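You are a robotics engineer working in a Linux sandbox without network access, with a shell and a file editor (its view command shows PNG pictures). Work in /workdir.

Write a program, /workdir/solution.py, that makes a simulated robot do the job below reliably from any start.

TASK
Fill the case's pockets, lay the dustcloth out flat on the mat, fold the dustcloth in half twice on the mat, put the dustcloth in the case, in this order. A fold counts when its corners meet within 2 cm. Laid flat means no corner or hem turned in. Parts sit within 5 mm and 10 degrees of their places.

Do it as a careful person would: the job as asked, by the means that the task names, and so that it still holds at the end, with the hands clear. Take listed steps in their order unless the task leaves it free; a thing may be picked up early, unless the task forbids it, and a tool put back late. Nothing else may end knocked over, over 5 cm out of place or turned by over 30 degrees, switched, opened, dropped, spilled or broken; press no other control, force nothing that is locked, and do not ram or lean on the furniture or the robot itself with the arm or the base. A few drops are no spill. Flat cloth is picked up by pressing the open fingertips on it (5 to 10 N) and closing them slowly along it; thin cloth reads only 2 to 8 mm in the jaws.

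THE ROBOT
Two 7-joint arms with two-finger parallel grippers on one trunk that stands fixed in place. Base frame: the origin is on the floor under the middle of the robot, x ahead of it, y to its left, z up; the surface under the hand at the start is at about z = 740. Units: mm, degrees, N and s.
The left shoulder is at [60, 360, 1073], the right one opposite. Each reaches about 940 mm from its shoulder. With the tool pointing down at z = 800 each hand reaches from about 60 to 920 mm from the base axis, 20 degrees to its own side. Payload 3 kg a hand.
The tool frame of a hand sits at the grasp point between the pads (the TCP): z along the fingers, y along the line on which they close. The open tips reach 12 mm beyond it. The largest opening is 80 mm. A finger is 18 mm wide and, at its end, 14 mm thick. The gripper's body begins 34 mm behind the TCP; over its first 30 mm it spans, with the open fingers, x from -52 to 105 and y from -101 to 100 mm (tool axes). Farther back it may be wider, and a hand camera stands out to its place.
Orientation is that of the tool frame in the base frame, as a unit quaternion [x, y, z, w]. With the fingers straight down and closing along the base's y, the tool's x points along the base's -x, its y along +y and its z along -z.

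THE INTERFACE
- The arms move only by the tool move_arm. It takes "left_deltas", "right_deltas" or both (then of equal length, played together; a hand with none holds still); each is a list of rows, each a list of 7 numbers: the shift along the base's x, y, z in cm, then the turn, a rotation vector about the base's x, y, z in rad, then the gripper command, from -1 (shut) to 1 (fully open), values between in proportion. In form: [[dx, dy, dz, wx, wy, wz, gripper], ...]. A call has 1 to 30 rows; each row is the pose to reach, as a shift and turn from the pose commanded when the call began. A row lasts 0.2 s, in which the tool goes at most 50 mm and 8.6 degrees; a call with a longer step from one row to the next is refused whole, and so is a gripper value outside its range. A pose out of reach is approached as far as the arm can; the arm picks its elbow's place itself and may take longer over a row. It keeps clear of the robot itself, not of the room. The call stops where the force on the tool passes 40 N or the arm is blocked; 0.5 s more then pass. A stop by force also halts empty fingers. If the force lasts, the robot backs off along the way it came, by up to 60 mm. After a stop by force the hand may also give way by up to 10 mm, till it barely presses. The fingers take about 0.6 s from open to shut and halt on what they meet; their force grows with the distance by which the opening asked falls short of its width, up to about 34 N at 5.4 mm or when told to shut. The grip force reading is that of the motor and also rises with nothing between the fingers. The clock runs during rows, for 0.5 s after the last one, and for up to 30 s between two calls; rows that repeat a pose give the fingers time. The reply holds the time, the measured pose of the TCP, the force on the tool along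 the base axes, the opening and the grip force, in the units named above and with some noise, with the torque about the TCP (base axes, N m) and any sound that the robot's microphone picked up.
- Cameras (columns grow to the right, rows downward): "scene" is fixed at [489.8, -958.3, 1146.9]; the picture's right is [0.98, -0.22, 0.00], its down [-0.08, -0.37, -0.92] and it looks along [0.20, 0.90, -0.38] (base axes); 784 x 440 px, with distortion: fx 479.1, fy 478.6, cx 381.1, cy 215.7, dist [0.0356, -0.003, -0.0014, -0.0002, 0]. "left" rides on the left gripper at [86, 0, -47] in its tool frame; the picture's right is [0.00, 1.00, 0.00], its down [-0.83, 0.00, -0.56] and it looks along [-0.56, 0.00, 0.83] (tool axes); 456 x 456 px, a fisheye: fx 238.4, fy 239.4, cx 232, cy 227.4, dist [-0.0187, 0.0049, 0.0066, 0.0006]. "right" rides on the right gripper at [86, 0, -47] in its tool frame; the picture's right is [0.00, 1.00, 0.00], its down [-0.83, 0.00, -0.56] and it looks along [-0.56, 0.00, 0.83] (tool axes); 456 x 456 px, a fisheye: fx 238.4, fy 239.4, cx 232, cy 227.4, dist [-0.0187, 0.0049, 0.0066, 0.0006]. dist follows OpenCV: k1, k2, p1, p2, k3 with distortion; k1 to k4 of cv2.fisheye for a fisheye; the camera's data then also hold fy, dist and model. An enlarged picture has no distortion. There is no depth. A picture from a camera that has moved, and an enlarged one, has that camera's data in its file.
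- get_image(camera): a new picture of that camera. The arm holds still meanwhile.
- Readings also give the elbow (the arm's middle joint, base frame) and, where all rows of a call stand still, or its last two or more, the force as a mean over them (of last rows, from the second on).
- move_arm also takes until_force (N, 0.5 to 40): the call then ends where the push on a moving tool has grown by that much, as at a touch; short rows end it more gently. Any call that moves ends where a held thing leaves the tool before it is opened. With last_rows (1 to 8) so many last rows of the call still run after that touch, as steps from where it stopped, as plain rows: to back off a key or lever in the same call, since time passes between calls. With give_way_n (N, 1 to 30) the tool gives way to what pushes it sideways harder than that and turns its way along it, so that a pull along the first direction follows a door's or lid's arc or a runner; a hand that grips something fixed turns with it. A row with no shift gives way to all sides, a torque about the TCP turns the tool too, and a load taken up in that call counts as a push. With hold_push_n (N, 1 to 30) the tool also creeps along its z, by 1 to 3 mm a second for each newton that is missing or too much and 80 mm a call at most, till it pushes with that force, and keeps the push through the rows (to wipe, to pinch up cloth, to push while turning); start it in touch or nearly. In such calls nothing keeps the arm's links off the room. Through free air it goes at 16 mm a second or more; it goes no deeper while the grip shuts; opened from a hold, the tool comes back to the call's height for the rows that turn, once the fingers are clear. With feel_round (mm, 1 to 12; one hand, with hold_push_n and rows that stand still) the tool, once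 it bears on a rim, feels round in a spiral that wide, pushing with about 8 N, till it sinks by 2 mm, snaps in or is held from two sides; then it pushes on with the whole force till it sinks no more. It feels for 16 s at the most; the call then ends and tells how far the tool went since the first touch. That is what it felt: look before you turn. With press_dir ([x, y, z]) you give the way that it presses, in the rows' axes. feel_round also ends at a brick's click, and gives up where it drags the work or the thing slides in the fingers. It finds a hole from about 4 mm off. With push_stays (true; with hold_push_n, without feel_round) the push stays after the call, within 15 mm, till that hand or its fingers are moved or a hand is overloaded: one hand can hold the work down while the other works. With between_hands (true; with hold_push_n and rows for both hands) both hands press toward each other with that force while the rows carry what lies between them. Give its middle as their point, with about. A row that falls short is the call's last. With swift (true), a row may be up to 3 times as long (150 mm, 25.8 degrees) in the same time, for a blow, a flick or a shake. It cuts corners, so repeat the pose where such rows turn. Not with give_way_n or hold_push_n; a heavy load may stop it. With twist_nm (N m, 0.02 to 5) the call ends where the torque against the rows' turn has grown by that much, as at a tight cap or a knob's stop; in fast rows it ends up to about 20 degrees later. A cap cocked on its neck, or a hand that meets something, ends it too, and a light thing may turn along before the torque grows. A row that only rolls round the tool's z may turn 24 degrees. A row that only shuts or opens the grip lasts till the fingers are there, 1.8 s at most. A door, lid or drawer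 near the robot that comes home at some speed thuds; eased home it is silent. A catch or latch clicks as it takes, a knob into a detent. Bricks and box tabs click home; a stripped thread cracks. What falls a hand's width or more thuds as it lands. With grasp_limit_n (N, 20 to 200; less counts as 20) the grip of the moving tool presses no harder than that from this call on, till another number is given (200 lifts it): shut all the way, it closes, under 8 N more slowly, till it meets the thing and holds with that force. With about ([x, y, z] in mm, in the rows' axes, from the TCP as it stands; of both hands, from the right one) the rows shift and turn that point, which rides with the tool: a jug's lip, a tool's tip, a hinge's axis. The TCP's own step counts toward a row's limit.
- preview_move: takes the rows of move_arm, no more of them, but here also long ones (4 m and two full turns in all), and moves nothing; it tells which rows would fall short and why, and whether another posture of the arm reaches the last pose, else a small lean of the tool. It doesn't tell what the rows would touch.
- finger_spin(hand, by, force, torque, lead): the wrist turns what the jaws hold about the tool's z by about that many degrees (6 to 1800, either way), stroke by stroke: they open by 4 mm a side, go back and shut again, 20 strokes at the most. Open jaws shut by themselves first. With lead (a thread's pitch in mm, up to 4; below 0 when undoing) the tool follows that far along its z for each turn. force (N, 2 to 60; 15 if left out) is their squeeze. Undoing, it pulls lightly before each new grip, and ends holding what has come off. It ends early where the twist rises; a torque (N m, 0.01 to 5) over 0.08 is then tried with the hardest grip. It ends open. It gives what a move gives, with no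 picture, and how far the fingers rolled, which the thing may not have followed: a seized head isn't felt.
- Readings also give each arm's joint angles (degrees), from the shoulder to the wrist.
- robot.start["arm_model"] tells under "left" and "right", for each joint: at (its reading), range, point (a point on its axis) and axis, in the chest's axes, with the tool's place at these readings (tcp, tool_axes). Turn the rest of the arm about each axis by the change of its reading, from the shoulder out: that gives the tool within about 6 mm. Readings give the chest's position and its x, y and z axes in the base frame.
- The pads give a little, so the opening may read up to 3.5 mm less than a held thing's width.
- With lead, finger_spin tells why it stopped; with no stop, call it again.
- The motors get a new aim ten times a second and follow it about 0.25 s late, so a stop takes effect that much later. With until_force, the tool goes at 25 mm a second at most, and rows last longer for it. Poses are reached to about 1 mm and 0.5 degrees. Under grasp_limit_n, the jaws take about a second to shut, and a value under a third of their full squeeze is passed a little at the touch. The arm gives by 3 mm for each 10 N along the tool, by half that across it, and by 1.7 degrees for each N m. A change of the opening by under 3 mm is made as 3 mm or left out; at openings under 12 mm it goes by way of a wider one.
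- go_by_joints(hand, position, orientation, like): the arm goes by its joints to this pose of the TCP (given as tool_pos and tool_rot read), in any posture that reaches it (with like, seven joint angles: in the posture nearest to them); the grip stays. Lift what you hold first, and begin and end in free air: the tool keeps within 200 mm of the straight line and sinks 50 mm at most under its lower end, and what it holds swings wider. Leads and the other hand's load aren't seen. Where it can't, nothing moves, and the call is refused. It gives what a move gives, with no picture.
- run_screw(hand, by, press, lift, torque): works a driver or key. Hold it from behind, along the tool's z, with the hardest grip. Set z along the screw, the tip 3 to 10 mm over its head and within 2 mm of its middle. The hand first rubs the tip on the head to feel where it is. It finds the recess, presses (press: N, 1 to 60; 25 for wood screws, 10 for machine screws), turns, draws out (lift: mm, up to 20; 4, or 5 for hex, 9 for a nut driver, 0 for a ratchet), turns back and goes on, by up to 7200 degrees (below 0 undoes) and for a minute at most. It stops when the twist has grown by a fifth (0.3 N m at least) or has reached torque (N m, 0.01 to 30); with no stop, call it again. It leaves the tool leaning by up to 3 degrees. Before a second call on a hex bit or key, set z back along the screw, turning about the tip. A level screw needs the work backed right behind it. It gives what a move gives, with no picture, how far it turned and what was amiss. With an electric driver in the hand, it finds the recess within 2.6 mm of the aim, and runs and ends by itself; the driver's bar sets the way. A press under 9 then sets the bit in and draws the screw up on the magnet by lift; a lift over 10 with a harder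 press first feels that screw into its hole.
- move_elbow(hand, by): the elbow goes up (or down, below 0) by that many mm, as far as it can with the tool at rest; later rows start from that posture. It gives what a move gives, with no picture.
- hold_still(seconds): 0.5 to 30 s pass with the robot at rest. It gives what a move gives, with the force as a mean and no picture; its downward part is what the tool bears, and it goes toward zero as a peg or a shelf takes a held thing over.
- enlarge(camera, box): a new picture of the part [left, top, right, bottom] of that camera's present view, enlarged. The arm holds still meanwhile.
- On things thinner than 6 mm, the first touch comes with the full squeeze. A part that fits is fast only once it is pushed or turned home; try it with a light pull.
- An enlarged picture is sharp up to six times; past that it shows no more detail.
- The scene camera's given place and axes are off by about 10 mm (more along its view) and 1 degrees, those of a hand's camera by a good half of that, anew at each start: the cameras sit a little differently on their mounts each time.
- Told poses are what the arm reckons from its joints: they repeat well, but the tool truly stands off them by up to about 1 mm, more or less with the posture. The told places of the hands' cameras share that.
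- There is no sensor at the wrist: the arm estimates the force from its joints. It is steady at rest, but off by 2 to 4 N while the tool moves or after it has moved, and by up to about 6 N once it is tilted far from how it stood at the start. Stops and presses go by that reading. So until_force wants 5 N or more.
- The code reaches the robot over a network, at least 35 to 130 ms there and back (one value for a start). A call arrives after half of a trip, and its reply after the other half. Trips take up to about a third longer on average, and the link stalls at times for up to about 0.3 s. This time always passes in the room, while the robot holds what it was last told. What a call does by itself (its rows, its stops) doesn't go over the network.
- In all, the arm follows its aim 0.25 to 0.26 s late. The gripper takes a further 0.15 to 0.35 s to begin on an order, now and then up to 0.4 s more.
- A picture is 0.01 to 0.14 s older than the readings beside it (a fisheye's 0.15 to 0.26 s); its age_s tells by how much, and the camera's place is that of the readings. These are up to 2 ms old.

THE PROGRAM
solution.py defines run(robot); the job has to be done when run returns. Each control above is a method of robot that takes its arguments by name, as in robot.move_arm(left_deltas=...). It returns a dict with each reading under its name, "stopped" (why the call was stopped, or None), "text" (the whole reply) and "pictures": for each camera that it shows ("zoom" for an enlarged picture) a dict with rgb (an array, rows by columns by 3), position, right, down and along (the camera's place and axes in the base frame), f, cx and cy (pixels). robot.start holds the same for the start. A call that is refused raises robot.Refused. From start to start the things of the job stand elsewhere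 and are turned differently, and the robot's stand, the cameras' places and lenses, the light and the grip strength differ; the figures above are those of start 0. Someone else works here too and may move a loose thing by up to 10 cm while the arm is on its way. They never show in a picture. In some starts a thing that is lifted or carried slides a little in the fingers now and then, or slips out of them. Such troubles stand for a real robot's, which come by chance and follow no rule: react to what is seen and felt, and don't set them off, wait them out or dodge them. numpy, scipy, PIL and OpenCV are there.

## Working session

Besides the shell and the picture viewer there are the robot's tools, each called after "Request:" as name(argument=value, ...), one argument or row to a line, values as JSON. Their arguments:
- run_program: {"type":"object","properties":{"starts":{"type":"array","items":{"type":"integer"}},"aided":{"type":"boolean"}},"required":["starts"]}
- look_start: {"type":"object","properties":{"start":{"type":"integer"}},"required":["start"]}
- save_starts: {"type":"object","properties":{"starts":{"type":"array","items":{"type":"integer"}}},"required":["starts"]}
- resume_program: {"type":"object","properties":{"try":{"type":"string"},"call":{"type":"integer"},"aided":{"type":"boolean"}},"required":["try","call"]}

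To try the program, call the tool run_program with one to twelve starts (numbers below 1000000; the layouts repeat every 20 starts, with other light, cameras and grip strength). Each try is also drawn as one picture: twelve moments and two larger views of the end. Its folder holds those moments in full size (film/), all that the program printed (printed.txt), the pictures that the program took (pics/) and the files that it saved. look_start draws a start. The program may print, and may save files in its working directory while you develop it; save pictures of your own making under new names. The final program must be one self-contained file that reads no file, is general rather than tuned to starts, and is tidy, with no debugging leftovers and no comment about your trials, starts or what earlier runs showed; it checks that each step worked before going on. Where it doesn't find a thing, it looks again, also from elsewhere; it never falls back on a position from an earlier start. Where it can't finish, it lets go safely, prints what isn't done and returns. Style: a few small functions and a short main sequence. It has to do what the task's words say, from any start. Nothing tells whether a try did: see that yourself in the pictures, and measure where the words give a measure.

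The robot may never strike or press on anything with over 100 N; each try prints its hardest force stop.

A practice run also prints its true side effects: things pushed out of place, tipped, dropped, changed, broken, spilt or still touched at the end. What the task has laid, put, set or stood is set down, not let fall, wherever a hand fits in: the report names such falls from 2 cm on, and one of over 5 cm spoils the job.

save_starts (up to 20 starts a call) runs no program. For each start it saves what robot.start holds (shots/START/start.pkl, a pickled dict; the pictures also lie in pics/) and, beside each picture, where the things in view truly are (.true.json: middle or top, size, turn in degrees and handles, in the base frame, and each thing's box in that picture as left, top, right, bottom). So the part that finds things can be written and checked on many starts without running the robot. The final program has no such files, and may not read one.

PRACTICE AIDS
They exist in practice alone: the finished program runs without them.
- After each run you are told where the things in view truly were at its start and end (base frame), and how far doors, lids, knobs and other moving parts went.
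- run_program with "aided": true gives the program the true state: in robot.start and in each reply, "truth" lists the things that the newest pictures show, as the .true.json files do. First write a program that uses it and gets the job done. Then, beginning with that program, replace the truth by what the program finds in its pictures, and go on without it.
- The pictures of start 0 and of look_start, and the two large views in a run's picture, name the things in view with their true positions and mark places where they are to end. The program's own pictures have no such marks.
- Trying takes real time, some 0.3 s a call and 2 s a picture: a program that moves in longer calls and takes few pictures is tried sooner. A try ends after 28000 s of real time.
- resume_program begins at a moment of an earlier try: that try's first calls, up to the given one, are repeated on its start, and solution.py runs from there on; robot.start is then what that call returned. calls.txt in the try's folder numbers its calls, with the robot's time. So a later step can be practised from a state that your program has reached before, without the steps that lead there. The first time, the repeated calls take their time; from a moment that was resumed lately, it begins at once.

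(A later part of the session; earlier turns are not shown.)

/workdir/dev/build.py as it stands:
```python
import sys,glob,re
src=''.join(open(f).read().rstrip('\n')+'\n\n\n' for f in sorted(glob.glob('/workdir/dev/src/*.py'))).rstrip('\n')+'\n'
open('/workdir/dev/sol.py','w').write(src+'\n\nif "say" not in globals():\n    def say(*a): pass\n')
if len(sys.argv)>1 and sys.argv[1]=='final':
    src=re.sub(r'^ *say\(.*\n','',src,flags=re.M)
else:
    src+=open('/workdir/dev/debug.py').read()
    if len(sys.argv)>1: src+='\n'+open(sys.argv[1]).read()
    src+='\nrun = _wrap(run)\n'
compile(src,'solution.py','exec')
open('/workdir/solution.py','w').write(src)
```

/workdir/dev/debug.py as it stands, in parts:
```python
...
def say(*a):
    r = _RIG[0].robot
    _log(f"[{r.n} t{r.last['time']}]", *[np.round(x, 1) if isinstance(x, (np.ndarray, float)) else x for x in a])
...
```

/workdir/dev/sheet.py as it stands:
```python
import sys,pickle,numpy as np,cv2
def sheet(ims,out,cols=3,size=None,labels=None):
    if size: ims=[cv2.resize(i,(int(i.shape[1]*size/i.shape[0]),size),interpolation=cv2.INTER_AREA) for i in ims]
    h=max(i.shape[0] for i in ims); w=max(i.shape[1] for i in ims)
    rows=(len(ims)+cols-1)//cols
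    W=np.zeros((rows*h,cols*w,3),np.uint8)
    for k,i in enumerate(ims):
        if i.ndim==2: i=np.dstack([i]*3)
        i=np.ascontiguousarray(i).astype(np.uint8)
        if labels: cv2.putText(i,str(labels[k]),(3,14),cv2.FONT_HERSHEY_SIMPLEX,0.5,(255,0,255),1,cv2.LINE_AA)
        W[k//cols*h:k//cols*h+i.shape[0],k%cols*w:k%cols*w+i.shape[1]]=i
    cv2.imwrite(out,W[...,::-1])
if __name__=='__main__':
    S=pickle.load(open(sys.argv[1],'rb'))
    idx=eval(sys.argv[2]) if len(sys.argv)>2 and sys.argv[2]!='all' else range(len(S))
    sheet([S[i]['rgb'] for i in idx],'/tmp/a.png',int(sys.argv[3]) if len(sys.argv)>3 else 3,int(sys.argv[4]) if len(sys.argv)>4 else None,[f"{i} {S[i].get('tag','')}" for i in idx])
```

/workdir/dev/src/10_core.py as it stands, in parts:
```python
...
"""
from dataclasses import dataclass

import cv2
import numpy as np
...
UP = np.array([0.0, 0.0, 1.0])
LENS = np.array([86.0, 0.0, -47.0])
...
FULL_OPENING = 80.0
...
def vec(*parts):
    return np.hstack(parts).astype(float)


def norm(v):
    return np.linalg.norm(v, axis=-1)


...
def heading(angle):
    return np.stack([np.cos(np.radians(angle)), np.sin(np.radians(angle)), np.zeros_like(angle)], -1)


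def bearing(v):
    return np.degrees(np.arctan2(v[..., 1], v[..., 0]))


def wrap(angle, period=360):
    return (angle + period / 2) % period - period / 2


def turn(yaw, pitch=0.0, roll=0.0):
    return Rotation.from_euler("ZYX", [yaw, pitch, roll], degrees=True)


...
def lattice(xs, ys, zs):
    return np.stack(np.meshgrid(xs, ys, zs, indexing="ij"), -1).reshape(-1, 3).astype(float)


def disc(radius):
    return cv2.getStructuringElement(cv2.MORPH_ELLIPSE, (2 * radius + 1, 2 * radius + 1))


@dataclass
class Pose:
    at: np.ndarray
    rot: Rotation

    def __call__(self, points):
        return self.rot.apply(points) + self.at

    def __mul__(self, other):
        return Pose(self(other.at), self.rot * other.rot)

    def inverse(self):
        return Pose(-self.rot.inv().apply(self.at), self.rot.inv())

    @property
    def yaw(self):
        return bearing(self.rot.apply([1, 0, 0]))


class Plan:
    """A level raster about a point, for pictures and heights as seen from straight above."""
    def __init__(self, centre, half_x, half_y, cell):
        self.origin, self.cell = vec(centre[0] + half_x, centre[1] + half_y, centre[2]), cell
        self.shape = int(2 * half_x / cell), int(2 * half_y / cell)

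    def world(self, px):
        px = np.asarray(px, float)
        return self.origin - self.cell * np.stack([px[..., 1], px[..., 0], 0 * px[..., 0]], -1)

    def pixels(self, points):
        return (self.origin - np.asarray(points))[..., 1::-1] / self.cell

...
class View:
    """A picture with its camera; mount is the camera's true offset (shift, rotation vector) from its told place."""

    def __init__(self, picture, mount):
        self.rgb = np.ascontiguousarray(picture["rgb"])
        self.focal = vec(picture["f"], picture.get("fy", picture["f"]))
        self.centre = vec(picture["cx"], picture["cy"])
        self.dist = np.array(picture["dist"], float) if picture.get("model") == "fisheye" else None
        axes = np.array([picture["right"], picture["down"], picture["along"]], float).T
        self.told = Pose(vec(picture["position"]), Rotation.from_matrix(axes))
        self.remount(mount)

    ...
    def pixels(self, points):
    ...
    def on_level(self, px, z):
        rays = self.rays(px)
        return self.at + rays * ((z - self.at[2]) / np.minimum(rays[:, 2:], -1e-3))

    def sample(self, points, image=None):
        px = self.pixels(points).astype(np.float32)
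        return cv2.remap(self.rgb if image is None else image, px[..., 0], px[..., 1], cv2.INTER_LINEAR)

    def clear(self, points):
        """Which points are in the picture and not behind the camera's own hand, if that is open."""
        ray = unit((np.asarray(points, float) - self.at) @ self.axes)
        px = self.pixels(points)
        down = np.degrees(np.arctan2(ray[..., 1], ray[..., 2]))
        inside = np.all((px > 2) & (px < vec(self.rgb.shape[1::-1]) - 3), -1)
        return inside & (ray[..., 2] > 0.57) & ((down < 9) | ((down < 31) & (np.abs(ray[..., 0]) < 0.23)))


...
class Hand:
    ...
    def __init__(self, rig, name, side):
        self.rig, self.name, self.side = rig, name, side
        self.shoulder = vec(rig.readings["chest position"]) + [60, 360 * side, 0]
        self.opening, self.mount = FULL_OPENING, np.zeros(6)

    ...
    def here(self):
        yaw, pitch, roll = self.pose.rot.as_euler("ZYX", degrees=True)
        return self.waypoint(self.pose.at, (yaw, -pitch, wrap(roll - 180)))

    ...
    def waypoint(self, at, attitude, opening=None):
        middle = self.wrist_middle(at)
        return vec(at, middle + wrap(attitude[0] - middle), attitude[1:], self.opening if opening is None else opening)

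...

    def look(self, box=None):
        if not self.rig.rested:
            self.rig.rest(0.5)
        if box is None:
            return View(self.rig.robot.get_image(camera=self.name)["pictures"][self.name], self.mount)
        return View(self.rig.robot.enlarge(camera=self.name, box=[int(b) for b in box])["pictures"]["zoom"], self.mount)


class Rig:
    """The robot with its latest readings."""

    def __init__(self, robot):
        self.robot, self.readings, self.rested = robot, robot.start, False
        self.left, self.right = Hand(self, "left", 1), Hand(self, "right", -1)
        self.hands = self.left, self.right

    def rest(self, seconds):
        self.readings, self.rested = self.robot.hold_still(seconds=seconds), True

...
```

View /tmp/a.png

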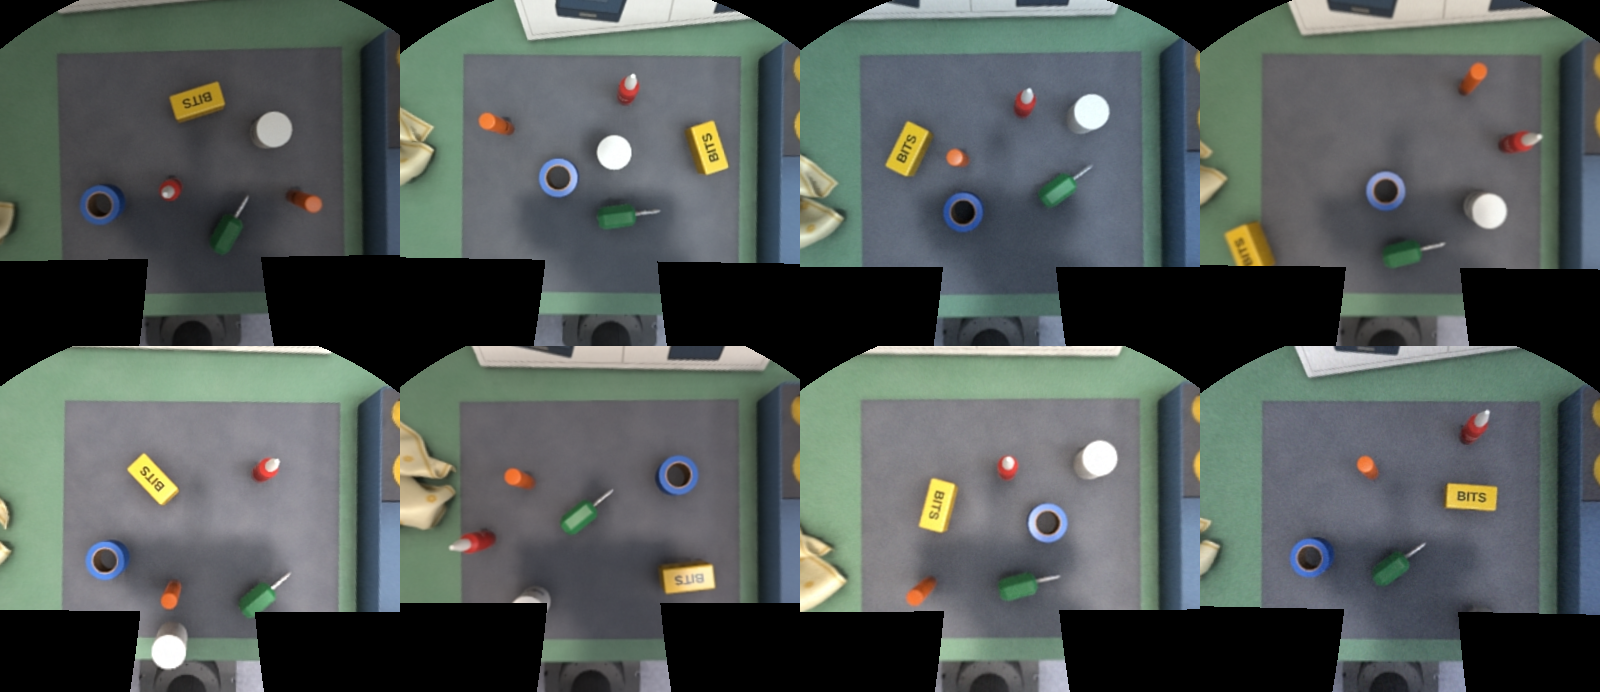

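```bash
cd /workdir && python3 - <<'EOF'
s=open('dev/src/10_core.py').read()
s=s.replace('''    def __init__(self, picture, mount):
        self.rgb = np.ascontiguousarray(picture["rgb"])
''','''    def __init__(self, picture, mount, grey=(1, 1, 1)):
        self.rgb, self.grey = np.ascontiguousarray(picture["rgb"]), np.float32(grey)
''')
s=s.replace('''    def clear(self, points):
''','''    def colours(self, plan=None, blur=0.8):
        """White-balanced hue, saturation and brightness (the median being 1) of the picture or of its plan."""
        rgb = cv2.GaussianBlur(self.rgb / self.grey, (0, 0), blur)
        hue, saturation, value = cv2.split(cv2.cvtColor(self.sample(plan.points, rgb) if plan else rgb, cv2.COLOR_RGB2HSV))
        return hue, saturation, value / np.median(value[value > 0])

    def clear(self, points):
''')
s=s.replace("self.opening, self.mount = FULL_OPENING, np.zeros(6)","self.opening, self.mount, self.grey = FULL_OPENING, np.zeros(6), np.ones(3)")
s=s[:s.index("    def look(self, box=None):")]+'''    def look(self, around=None):
        """A picture from the hand at rest: the whole view, or the part that holds the given points, enlarged."""
        if not self.rig.rested:
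            self.rig.rest(0.5)
        if around is None:
            picture = self.rig.robot.get_image(camera=self.name)["pictures"][self.name]
        else:
            lens = self.rig.robot.start["pictures"][self.name]
            axes = self.pose.rot * Rotation.from_matrix(CAMERA_AXES.T)
            px = View({**lens, "position": self.pose(LENS), **dict(zip(("right", "down", "along"), axes.as_matrix().T))},
                      self.mount).pixels(around)
            side = min(lens["rgb"].shape[:2])
            half = np.clip(np.ptp(px, axis=0).max() / 2, 40, side / 2)
            middle = np.clip((px.min(0) + px.max(0)) / 2, half, side - half)
            box = [int(edge) for edge in vec(middle - half, middle + half)]
            picture = self.rig.robot.enlarge(camera=self.name, box=box)["pictures"]["zoom"]
        return View(picture, self.mount, self.grey)


'''+s[s.index("class Rig:"):]
s=s.replace("GAZE =","CAMERA_AXES = np.array([[0, 1, 0], [-0.8275, 0, -0.5615], [-0.5615, 0, 0.8275]])\nGAZE =")
s=s.replace('''@dataclass
class Pose:''','''def block(x, y, z):
    """The corners of a box of this size that stands on the origin."""
    return lattice([-x / 2, x / 2], [-y / 2, y / 2], [0, z])


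def rings(*levels, sides=36):
    """Points on circles about the z axis, each given as (radius, height)."""
    return np.vstack([radius * heading(np.arange(sides) * 360 / sides) + z * UP for radius, z in levels])


def attitude_of(rot):
    yaw, pitch, roll = rot.as_euler("ZYX", degrees=True)
    return vec(yaw, -pitch, wrap(roll - 180))


@dataclass
class Pose:''')
s=s.replace('''        yaw, pitch, roll = self.pose.rot.as_euler("ZYX", degrees=True)
        return self.waypoint(self.pose.at, (yaw, -pitch, wrap(roll - 180)))''','''        return self.waypoint(self.pose.at, attitude_of(self.pose.rot))''')
s=s.replace('''    @property
    def points(self):
        return self.world(np.dstack(np.indices(self.shape)[::-1]))
''','''    @cached_property
    def points(self):
        return self.world(np.dstack(np.indices(self.shape)[::-1]))

    def footprint(self, points):
        return filled_hull(self.shape, self.pixels(points))
''')
s=s.replace('''def block(x, y, z):''','''def filled_hull(shape, px):
    hull = cv2.convexHull(np.round(np.clip(px, -1e4, 1e4) * 16).astype(np.int32))
    return cv2.fillConvexPoly(np.zeros(shape[:2], np.uint8), hull, 1, shift=4) > 0


def grown(mask, radius):
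    """The mask widened by so many pixels, or narrowed if below zero."""
    return (cv2.dilate if radius > 0 else cv2.erode)(mask.astype(np.uint8), disc(abs(int(radius)))) > 0


def block(x, y, z):''')
s=s.replace("from dataclasses import dataclass\n","from dataclasses import dataclass\nfrom functools import cached_property\n")
open('dev/src/10_core.py','w').write(s)
EOF
cat > dev/src/20_things.py <<'EOF'
# ---------------------------------------------------------------- the things and how they look

TABLE_Z = 740.0
MAT_SIZE, MAT_THICKNESS = (360, 420), 2.0
CASE_SIZE, POCKET_DEPTH = (350, 250, 46), 13.0
BAY_MIDDLE, BAY_SIZE = vec(-74, 0, 4), (192, 240)


def tinted(middle, spread, least_saturation):
    return lambda hue, saturation, value: (np.abs(wrap(hue - middle)) < spread) & (saturation > least_saturation)


def white(hue, saturation, value):
    return (saturation < 0.2) & (value > 1.45)


table_green = tinted(130, 45, 0.11)
case_blue = tinted(212, 25, 0.2)
pocket_yellow = tinted(42, 20, 0.4)


@dataclass(eq=False)
class Part:
    """A part in its own frame: as it stands in its pocket, with the origin in the middle of its foot."""
    name: str
    colour: object
    shape: np.ndarray
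    grip_height: float
    pocket_at: tuple
    pocket: np.ndarray
    tip: np.ndarray = None

    @property
    def body(self):
        return self.shape if self.tip is None else np.vstack([self.shape, self.tip])

    @property
    def is_round(self):
        return len(self.pocket) > 8


BOTTLE = Part("thread lock bottle", tinted(0, 11, 0.45), rings((13, 0), (13, 49), (7, 55)), 46,
              (143, 12), rings((14.5, 0)), rings((6, 58), (2, 80)))
POT = Part("grease pot", white, rings((22, 0), (23, 33), (23, 41), (22, 42)), 33, (137, 85), rings((24.5, 0)))
DRIVER = Part("short screwdriver", tinted(133, 25, 0.37),
              turn(30).apply(rings((11, 35), (16.5, 43), (16.5, 82), (11, 90), sides=6)), 70,
              (140.5, -70), rings((4, 0)), rings((1, 0), (2.7, 5)))
WAX = Part("wax stick", tinted(21, 10, 0.5), rings((10.5, 0), (10.5, 61), (9.5, 62)), 50, (62, 6), rings((12, 0)))
BOX = Part("bit box", tinted(46, 12, 0.5), np.vstack([block(34, 67, 26), block(31, 70, 26), block(31, 67, 28)]), 25,
           (62, -71.5), block(37, 73, 0))
TAPE = Part("tape roll", tinted(220, 16, 0.28), rings((27, 0), (27, 25)), 23, (62, 78.5), rings((28.5, 0)))
PARTS = BOTTLE, POT, DRIVER, WAX, BOX, TAPE
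COMPASS = heading(np.arange(0, 360, 10))


def blobs(mask, least=20):
    outlines, _ = cv2.findContours(cv2.morphologyEx(mask.astype(np.uint8), cv2.MORPH_OPEN, disc(1)),
                                   cv2.RETR_EXTERNAL, cv2.CHAIN_APPROX_NONE)
    return [outline[:, 0] for outline in outlines if cv2.contourArea(outline) > least]


def reach_gaps(view, points, outline, level):
    """By how much the points' silhouette reaches beyond an outline on that level, in each compass direction."""
    shadow = view.at + (points - view.at) * ((level - view.at[2]) / (points[:, 2:] - view.at[2]))
    return (shadow @ COMPASS.T).max(0) - (outline @ COMPASS.T).max(0)


def fit_silhouette(view, shape, guess, outline_px):
    """Slides and turns a shape about the vertical till its silhouette fits an outline. Gives its pose and the misfit."""
    middle = guess(shape.mean(0))
    outline = view.on_level(outline_px, middle[2])
    start = (outline.min(0) + outline.max(0)) / 2

    def moved(x):
        return Pose(start + vec(x[:2], 0), turn(x[2])) * Pose(guess.at - middle, guess.rot)

    def gaps(x):
        return reach_gaps(view, moved(x)(shape), outline, middle[2]) + x[3]

    fit = np.zeros(4)
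    for scale in (3, 0.6):
        fit = least_squares(lambda x: vec(gaps(x), x[2] / 60, 3 * x[3]), fit, loss="cauchy", f_scale=scale,
                            diff_step=None, x_scale=[1, 1, 3, 1], max_nfev=25).x
    return moved(fit), np.abs(gaps(fit)).mean() + abs(fit[3]) / 2


def stances(part, z, long_way):
    """The poses in which a part may rest on a level, given the bearing of its silhouette's long side."""
    rots = [] if part is DRIVER else [turn(long_way + 90)]
    if part in (BOTTLE, DRIVER, WAX):
        rots.append(turn(long_way, 90))
    return [Pose((z - rot.apply(part.shape)[:, 2].min()) * UP, rot) for rot in rots]


def is_upright(pose):
    return pose.rot.apply(UP)[2] > 0.7


def tip_first(view, part, pose):
    """The pose of a lying part, turned end for end if its bright tip shows at the other end."""
    middle = part.shape.mean(0)[2] * UP if part is DRIVER else 27 * UP
    other = pose * Pose(2 * middle, turn(0, 0, 180))
    line = np.linspace(0.6 * part.tip.mean(0) + 0.4 * middle, part.tip.mean(0), 12)[None]
    return max(pose, other, key=lambda p: view.sample(p(line)).min(-1).mean())


def find_part(view, part, z, near=None, hidden=None):
    """The pose of the part resting at height z that fits a blob of its colour, or None."""
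    mask = part.colour(*view.colours())
    best, least = None, 2.5
    for outline in blobs(mask if hidden is None else mask & ~hidden):
        flat = view.on_level(outline, z + 15)
        (x, y), sides, angle = cv2.minAreaRect(np.float32(flat[:, :2]))
        if not (15 < min(sides) and max(sides) < 130) or near is not None and norm(near[:2] - (x, y)) > 40:
            continue
        for stance in stances(part, z, angle + 90 * (sides[1] > sides[0])):
            pose, misfit = fit_silhouette(view, part.shape, stance, outline)
            if misfit + (not is_upright(pose) and part is not DRIVER) * 0.7 < least:
                best, least = pose, misfit
    if best and part.tip is not None and not is_upright(best):
        return tip_first(view, part, best)
    return best


def find_pocket(view, part, expected):
    """The pose of the part's empty pocket, if the view shows it near the expected one."""
    hue, saturation, value = view.colours()
    for outline in blobs(pocket_yellow(hue, saturation, value) | (part is DRIVER) & (value < 0.5)):
        if norm(view.on_level(outline, expected.at[2]).mean(0) - expected.at) < 15:
            floor = Pose(expected.at - (part is POT) * POCKET_DEPTH * UP, expected.rot)
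            pose, misfit = fit_silhouette(view, part.pocket, floor, outline)
            if misfit < 1.5:
                return Pose(vec(pose.at[:2], expected.at[2]), expected.rot if part.is_round else pose.rot)
    return None


def match_pattern(plan, evidence, pattern, yaws):
    """The pose on a plan that best lays a pattern over the evidence, both being lists of signed images, and its score."""
    best = -np.inf, None
    for yaw in yaws:
        patch = Plan(vec(0, 0, 0), 300, 300, plan.cell)
        score = sum(cv2.filter2D(np.float32(image), -1, np.float32(kernel / np.abs(kernel).sum()), borderType=cv2.BORDER_CONSTANT)
                    for image, kernel in zip(evidence, pattern(patch, turn(yaw))))
        _, top, _, px = cv2.minMaxLoc(score)
        best = max(best, (top / len(evidence), Pose(plan.world(px), turn(yaw))), key=lambda item: item[0])
    return best[::-1]


def signed(view, plan, colour):
    """+1 where the plan has the colour, -1 where it has not, 0 where it isn't seen."""
    return (2.0 * colour(*view.colours(plan)) - 1) * view.clear(plan.points)


def with_rim(mask, width):
    return grown(mask, -1) * 1.0 - (grown(mask, width) & ~grown(mask, 1))


def find_mat(view):
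    def pattern(patch, rot):
        inside = patch.footprint(rot.apply(block(*MAT_SIZE, 0)))
        return [-with_rim(inside, 6) * ~grown(inside, -10)]

    plan = Plan(vec(760, 0, TABLE_Z + MAT_THICKNESS), 420, 700, 3)
    pose, score = match_pattern(plan, [signed(view, plan, table_green)], pattern, np.arange(-20, 21, 2))
    return pose if score > 0.45 else None


def find_case(view):
    """The case's pose, with the origin in the middle of its underside."""
    def pattern(patch, rot):
        pockets = np.any([patch.footprint(rot.apply(part.pocket + vec(part.pocket_at, 0))) for part in PARTS], 0)
        outside = patch.footprint(rot.apply(block(*CASE_SIZE)))
        bay = patch.footprint(rot.apply(block(*BAY_SIZE, 0) + BAY_MIDDLE))
        return with_rim(pockets, 4), with_rim(bay, 8) * ~grown(bay, -10), -with_rim(outside, 5) * ~grown(outside, -6)

    plan = Plan(vec(760, -100, TABLE_Z + CASE_SIZE[2]), 420, 700, 2.5)
    evidence = [signed(view, plan, colour) for colour in (pocket_yellow, case_blue, table_green)]
    pose, score = match_pattern(plan, evidence, pattern, np.arange(-40, 41, 4))
    pose, score = match_pattern(plan, evidence, pattern, pose.yaw + np.arange(-3, 4))
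    return Pose(pose.at - CASE_SIZE[2] * UP, pose.rot) if score > 0.35 else None
EOF
python3 dev/build.py; cat > /tmp/t.py <<'EOF'
import sys,pickle,glob,time; sys.path.insert(0,'/workdir/dev')
from sol import *
from sheet import sheet
np.set_printoptions(suppress=True,linewidth=200,precision=1)
M=pickle.load(open('/tmp/M.pkl','rb'))
for d in sorted(glob.glob('/workdir/runs/006_*')):
    S=pickle.load(open(d+'/shots.pkl','rb')); T={}
    for s in S:
        for t in s['truth']: T[t['name']]=t
    mat=vec(T['mat']['top']); t0=time.time()
    v=View(S[0],np.zeros(6)); m=find_mat(v)
    v.grey=np.float32(np.median(v.sample(m(lattice(range(-150,150,5),range(-180,180,5),[0]))[None])[0],0))
    m2=find_mat(v); c=find_case(v)
    print(d[-7:],m.at-mat,m.yaw.round(),m2.at-mat,m2.yaw.round(),c.at-mat-[5,-360,-2],c.yaw.round(),round(time.time()-t0,1))
    for k in (-1,):
      u=View(S[k],M[d,'right'],v.grey); out=[]
      for p in PARTS:
        q=find_part(u,p,742,hidden=filled_hull(u.rgb.shape,u.pixels(c(block(*CASE_SIZE)))))
        if q is None: out.append(p.name[:4]+' None'); continue
        e=q(45*UP if p is DRIVER else 0*UP)-T[p.name]['centre']
        yaw=wrap(bearing(q.rot.apply(-UP))-90-T[p.name]['yaw']) if p is DRIVER else wrap(q.yaw+90-T[p.name]['yaw'],180) if p is BOX else 0
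        out.append(f"{p.name[:4]} {e[:2]} {yaw:.0f} {'' if is_upright(q) else 'L'}")
      print('    ',' | '.join(out),round(time.time()-t0,1))
EOF
python3 /tmp/t.py
```

```text
_start1 [3. 3. 0.] 0.0 [3. 0. 0.] 0.0 [-2.5  0.   0. ] -1.0 1.9Traceback (most recent call last):
  File "/tmp/t.py", line 18, in <module>
    q=find_part(u,p,742,hidden=filled_hull(u.rgb.shape,u.pixels(c(block(*CASE_SIZE)))))
  File "/workdir/dev/sol.py", line 445, in find_part
    return tip_first(view, part, best)
  File "/workdir/dev/sol.py", line 428, in tip_first
    return max(pose, other, key=lambda p: view.sample(p(line)).min(-1).mean())
  File "/workdir/dev/sol.py", line 428, in <lambda>
    return max(pose, other, key=lambda p: view.sample(p(line)).min(-1).mean())
                                                      ~^^^^^^
  File "/workdir/dev/sol.py", line 98, in __call__
    return self.rot.apply(points) + self.at
           ~~~~~~~~~~~~~~^^^^^^^^
  File "scipy/spatial/transform/_rotation.pyx", line 2580, in scipy.spatial.transform._rotation.Rotation.apply
ValueError: Expected input of shape (3,) or (P, 3), got (1, 12, 3).
```

```bash
cd /workdir && sed -i 's/return self.rot.apply(points) + self.at/return np.asarray(points) @ self.rot.as_matrix().T + self.at/' dev/src/10_core.py && python3 dev/build.py && python3 /tmp/t.py
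```

```text
_start1 [3. 3. 0.] 0.0 [3. 0. 0.] 0.0 [-2.5  0.   0. ] -1.0 2.2
     thre [-0.3 -0.6] 0  | grea [ 5.3 -2.4] 0  | shor [ 0.8 -1.6] 3 L | wax  [ 3.9 -5.1] 0  | bit  [4.8 1.5] 1  | tape [-1.4 -0.2] 0  2.5
start11 [ 0. -1.  0.] 0.0 [-3. -1.  0.] 0.0 [-5.  -2.5  0. ] 0.0 2.2
     thre None | grea [-1.4 -1.4] 0  | shor [-0.9  0.4] -2 L | wax  [ 0.7 -1.2] 0  | bit  [-1.2 -0.2] -2  | tape [-1.1 -0.1] 0  2.7
start13 [-12.   3.   0.] 0.0 [-12.   3.   0.] 0.0 [-12.5   5.    0. ] 1.0 1.9
     thre [ 1.8 -1.9] 0  | grea None | shor [ 0.2 -1.6] -1 L | wax  [-0.2  0.4] 0  | bit  [-1.3  1.2] 1  | tape [-1.9 -1.6] 0  2.2
start19 [-9. -6.  0.] 0.0 [-9. -6.  0.] 0.0 [-12.5   0.    0. ] 0.0 2.2
     thre None | grea None | shor [-0.6  0.2] -1 L | wax  [ 1.1 -3.3] 0  | bit  [0.9 0.4] -1  | tape [-1.2 -0.1] 0  2.5
_start2 [-3.  0.  0.] 0.0 [-6.  3.  0.] 0.0 [-7.5  7.5  0. ] 0.0 1.8
     thre None | grea None | shor [0.5 2.5] 1 L | wax  [0.4 0.8] 0  | bit  None | tape [ 2.4 -1.4] 0  2.2
_start4 [ 6. -6.  0.] 0.0 [ 6. -3.  0.] 0.0 [ 7.5 -2.5  0. ] 1.0 2.0
     thre None | grea None | shor [-1.2  1.2] 1 L | wax  [-1.3  3.4] 0  | bit  None | tape [0.5 0.2] 0  2.4
_start5 [-3. -3.  0.] 0.0 [-3. -6.  0.] 0.0 [-7.5  2.5  0. ] -1.0 1.6
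     thre [ 2.9 -0.7] 0  | grea None | shor [2.  0.1] -0 L | wax  [-0.   0.1] 0  | bit  None | tape [ 2.  -0.4] 0  1.9
_start6 [-6. -6.  0.] 0.0 [-6. -3.  0.] 0.0 [-5.   2.5  0. ] 1.0 1.6
     thre None | grea None | shor [-0.6  0.8] -0 L | wax  [-0.3 -0.1] 0  | bit  [-0.9  0.1] -1  | tape [-0.6 -0.2] 0  1.9
```

```bash
cd /workdir && cat > /tmp/t2.py <<'EOF'
import sys,pickle,glob,time; sys.path.insert(0,'/workdir/dev')
from sol import *
import sol
from sheet import sheet
np.set_printoptions(suppress=True,linewidth=200,precision=1)
M=pickle.load(open('/tmp/M.pkl','rb')); ims=[]
for d in sorted(glob.glob('/workdir/runs/006_*')):
    S=pickle.load(open(d+'/shots.pkl','rb')); T={}
    for s in S:
        for t in s['truth']: T[t['name']]=t
    mat=vec(T['mat']['top'])
    v=View(S[-1],M[d,'right']); v.grey=np.float32(np.median(v.sample(Plan(mat,150,180,3).points).reshape(-1,3),0))
    for p in (BOTTLE,POT,BOX):
        x,y=v.pixels(T[p.name]['centre']).astype(int); m=p.colour(*v.colours())
        im=cv2.resize(v.rgb,None,fx=2,fy=2); o,_=cv2.findContours(cv2.resize(m.astype(np.uint8),None,fx=2,fy=2,interpolation=0),cv2.RETR_LIST,1); cv2.drawContours(im,o,-1,(0,255,255),1)
        q=Pose(vec(T[p.name]['centre'][:2],742),turn(T[p.name]['yaw']+90)); cv2.polylines(im,[cv2.convexHull(np.int32(v.pixels(q(p.shape))*2+1))],True,(0,255,0),1)
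        ims.append(im[2*y-70:2*y+70,2*x-70:2*x+70])
sheet([ims[3*i+j] for j in range(3) for i in range(8)],'/tmp/a.png',8)
EOF
python3 /tmp/t2.py
```

```text
(no output)
```

View /tmp/a.png

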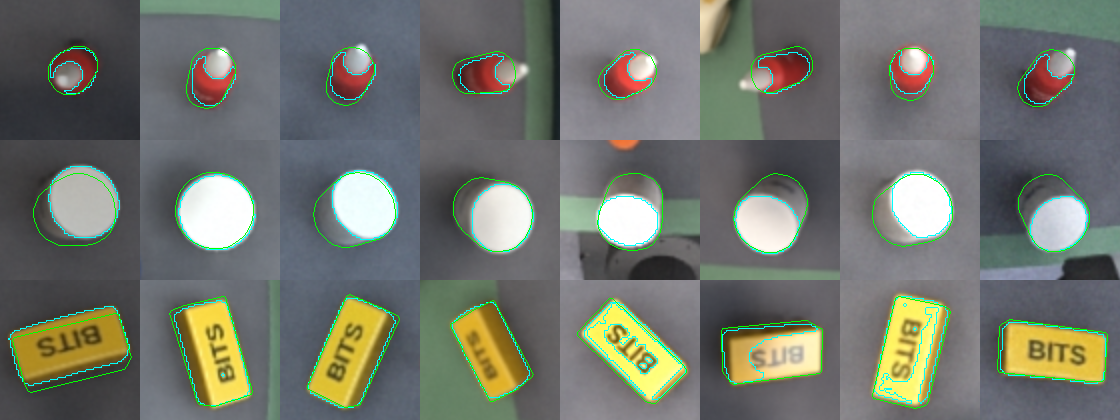

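```bash
cd /workdir && python3 - <<'EOF'
s=open('dev/src/20_things.py').read()
a=s.index('def tinted'); b=s.index('@dataclass(eq=False)')
s=s[:a]+'''def tinted(middle, spread, least_saturation):
    """A test for a hue; a strictness above 1 asks for more saturation."""
    return lambda hue, saturation, value, strictness=1: (
        (np.abs(wrap(hue - middle)) < spread) & (saturation > least_saturation * strictness))


def white(hue, saturation, value, strictness=1):
    return (saturation < 0.22) & (value > 0.5 + 0.8 * strictness)


table_green = tinted(130, 45, 0.11)
case_blue = tinted(212, 25, 0.2)
pocket_yellow = tinted(44, 24, 0.3)
STRICTNESS = 1, 1.35, 1.8


'''+s[b:]
s=s.replace('''    tip: np.ndarray = None

    @property
    def body(self):
        return self.shape if self.tip is None else np.vstack([self.shape, self.tip])
''','''    rest: np.ndarray = None

    @property
    def body(self):
        return self.shape if self.rest is None else np.vstack([self.shape, self.rest])
''')
s=s.replace('''    """A part in its own frame: as it stands in its pocket, with the origin in the middle of its foot."""''','''    """A part as it stands in its pocket, from the middle of its foot: shape has the colour, rest has not."""''')
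a=s.index('BOTTLE = Part'); b=s.index('PARTS = ')
s=s[:a]+'''BOTTLE = Part("thread lock bottle", tinted(0, 13, 0.3), rings((13, 0), (13, 48)), 46,
              (143, 12), rings((14.5, 0)), rings((6, 58), (2, 80)))
POT = Part("grease pot", white, rings((23, 40), (22, 42)), 33, (137, 85), rings((24.5, 0)), rings((22, 0)))
DRIVER = Part("short screwdriver", tinted(133, 25, 0.27),
              turn(30).apply(rings((11, 35), (16.5, 43), (16.5, 82), (11, 90), sides=6)), 70,
              (140.5, -70), rings((4, 0)), rings((1, 0), (2.7, 5)))
WAX = Part("wax stick", tinted(21, 11, 0.35), rings((10.5, 0), (10.5, 61), (9.5, 62)), 50, (62, 6), rings((12, 0)))
BOX = Part("bit box", tinted(49, 16, 0.28), np.vstack([block(34, 67, 26), block(31, 70, 26), block(31, 67, 28)]), 25,
           (62, -71.5), block(37, 73, 0))
TAPE = Part("tape roll", tinted(220, 18, 0.24), rings((27, 0), (27, 25)), 23, (62, 78.5), rings((28.5, 0)))
'''+s[b:]
s=s.replace("np.abs(gaps(fit)).mean() + abs(fit[3]) / 2","np.abs(gaps(fit)).mean() + abs(fit[3]) / 3")
s=s.replace("diff_step=None, ","")
s=s.replace("rot.apply(part.shape)[:, 2].min()","rot.apply(part.body)[:, 2].min()")
a=s.index('def tip_first'); b=s.index('def match_pattern')
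s=s[:a]+'''def tip_first(view, part, pose):
    """The pose of a lying part, turned end for end if its bright tip shows at the other end."""
    middle, tip = part.shape.mean(0), part.rest.mean(0)
    other = pose * Pose(2 * middle, turn(0, 0, 180))
    line = np.linspace(0.75 * tip + 0.25 * middle, tip, 12)[None]
    return max(pose, other, key=lambda p: view.sample(p(line)).min(-1).mean())


def find_part(view, part, z, near=None, hidden=False):
    """The pose of the part, resting at height z, that best fits a blob of its colour, or None."""
    colours, fits = view.colours(), []
    for strictness in STRICTNESS:
        for outline in blobs(part.colour(*colours, strictness) & ~np.asarray(hidden)):
            middle, sides, angle = cv2.minAreaRect(np.float32(view.on_level(outline, z + 20)[:, :2]))
            if 15 < min(sides) and max(sides) < 130 and (near is None or norm(near[:2] - middle) < 40):
                for stance in stances(part, z, angle + 90 * (sides[1] > sides[0])):
                    pose, misfit = fit_silhouette(view, part.shape, stance, outline)
                    fits.append((misfit + 0.5 * (not is_upright(pose) and part is not DRIVER), pose))
    misfit, pose = min(fits, key=lambda fit: fit[0], default=(np.inf, None))
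    say("find", part.name, len(fits), misfit, pose and pose.at, pose and pose.yaw)
    if misfit > 2.2:
        return None
    return pose if part.rest is None or is_upright(pose) else tip_first(view, part, pose)


def find_pocket(view, part, expected):
    """The pose of the part's empty pocket, if the view shows it near the expected one."""
    hue, saturation, value = view.colours()
    yellow_rim = Pose(expected.at - (part is POT) * POCKET_DEPTH * UP, expected.rot)
    fits = [fit_silhouette(view, part.pocket, yellow_rim, outline) for strictness in STRICTNESS
            for outline in blobs(pocket_yellow(hue, saturation, value, strictness) | (part is DRIVER) & (value < 0.5))
            if norm(view.on_level(outline, expected.at[2]).mean(0) - expected.at) < 20]
    pose, misfit = min(fits, key=lambda fit: fit[1], default=(None, np.inf))
    say("pocket", part.name, len(fits), misfit, pose and pose.at, pose and pose.yaw, "expected", expected.at)
    if misfit > 1.2:
        return None
    return Pose(vec(pose.at[:2], expected.at[2]), expected.rot if part.is_round else pose.rot)


'''+s[b:]
open('dev/src/20_things.py','w').write(s)
EOF
python3 dev/build.py; python3 /tmp/t.py
```

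```text
_start1 [3. 3. 0.] 0.0 [3. 0. 0.] 0.0 [-2.5  0.   0. ] -1.0 2.3
     thre [-0.1 -0.8] 0  | grea [ 5.1 -2. ] 0  | shor [ 0.7 -1.6] 3 L | wax  [ 3.8 -5.2] 0  | bit  [4.9 1.5] 0  | tape [-1.3 -0.3] 0  3.4
start11 [ 0. -1.  0.] 0.0 [-3. -1.  0.] 0.0 [-5.  -2.5  0. ] 0.0 1.9
     thre [-0.9 -1.9] 0  | grea [-1.3 -1.6] 0  | shor [-0.9  0.3] -2 L | wax  [ 0.6 -1.5] 0  | bit  [-1.6 -0.6] -2  | tape [-1.1 -0.1] 0  2.7
start13 [-12.   3.   0.] 0.0 [-12.   3.   0.] 0.0 [-12.5   5.    0. ] 1.0 1.4
     thre [ 1.9 -1.9] 0  | grea [ 1.8 -1.9] 0  | shor [ 0.2 -1.3] 0 L | wax  [-0.3  0.2] 0  | bit  [-1.1  1.2] 2  | tape [-1.9 -1.6] 0  1.9
start19 [-9. -6.  0.] 0.0 [-9. -6.  0.] 0.0 [-12.5  -2.5   0. ] 0.0 1.4
     thre [-0.5 -2.2] 0  | grea [-1.  -1.7] 0  | shor [-1.1  0.2] -2 L | wax  [ 1.1 -3.1] 0  | bit  [0.8 0.6] -1  | tape [-0.8 -0.4] 0  1.9
_start2 [-3.  0.  0.] 0.0 [-6.  3.  0.] 0.0 [-7.5  7.5  0. ] 0.0 1.5
     thre [-0.7 -0.9] 0  | grea [2.5 1.2] 0  | shor [-0.   2.5] 1 L | wax  [0.9 0.7] 0  | bit  [ 0. -2.] -1  | tape [ 2.5 -1.3] 0  2.1
_start4 [ 6. -6.  0.] 0.0 [ 6. -3.  0.] 0.0 [ 7.5 -2.5  0. ] 1.0 1.5
     thre [-2.5  0.3] 0  | grea [-2.  -0.2] 0  | shor [-1.2  1.1] 1 L | wax  [-1.5  3.2] 0  | bit  [-0.3  0. ] 1  | tape [0.6 0.3] 0  2.0
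_start5 [-3. -3.  0.] 0.0 [-3. -6.  0.] 0.0 [-7.5  2.5  0. ] -1.0 1.4
     thre [ 2.8 -0.9] 0  | grea [ 2.3 -0.2] 0  | shor [1.5 0.1] -0 L | wax  [0.5 0. ] 0  | bit  [1.6 0.4] 0  | tape [ 1.9 -0.7] 0  2.0
_start6 [-6. -6.  0.] 0.0 [-6. -3.  0.] 0.0 [-5.   2.5  0. ] 1.0 1.5
     thre [-0.4 -1. ] 0  | grea [-0.7  0.3] 0  | shor [-0.8  0.6] -0 L | wax  [-0.5  0. ] 0  | bit  [-1.2 -0.3] -1  | tape [-0.7 -0.1] 0  2.1
```

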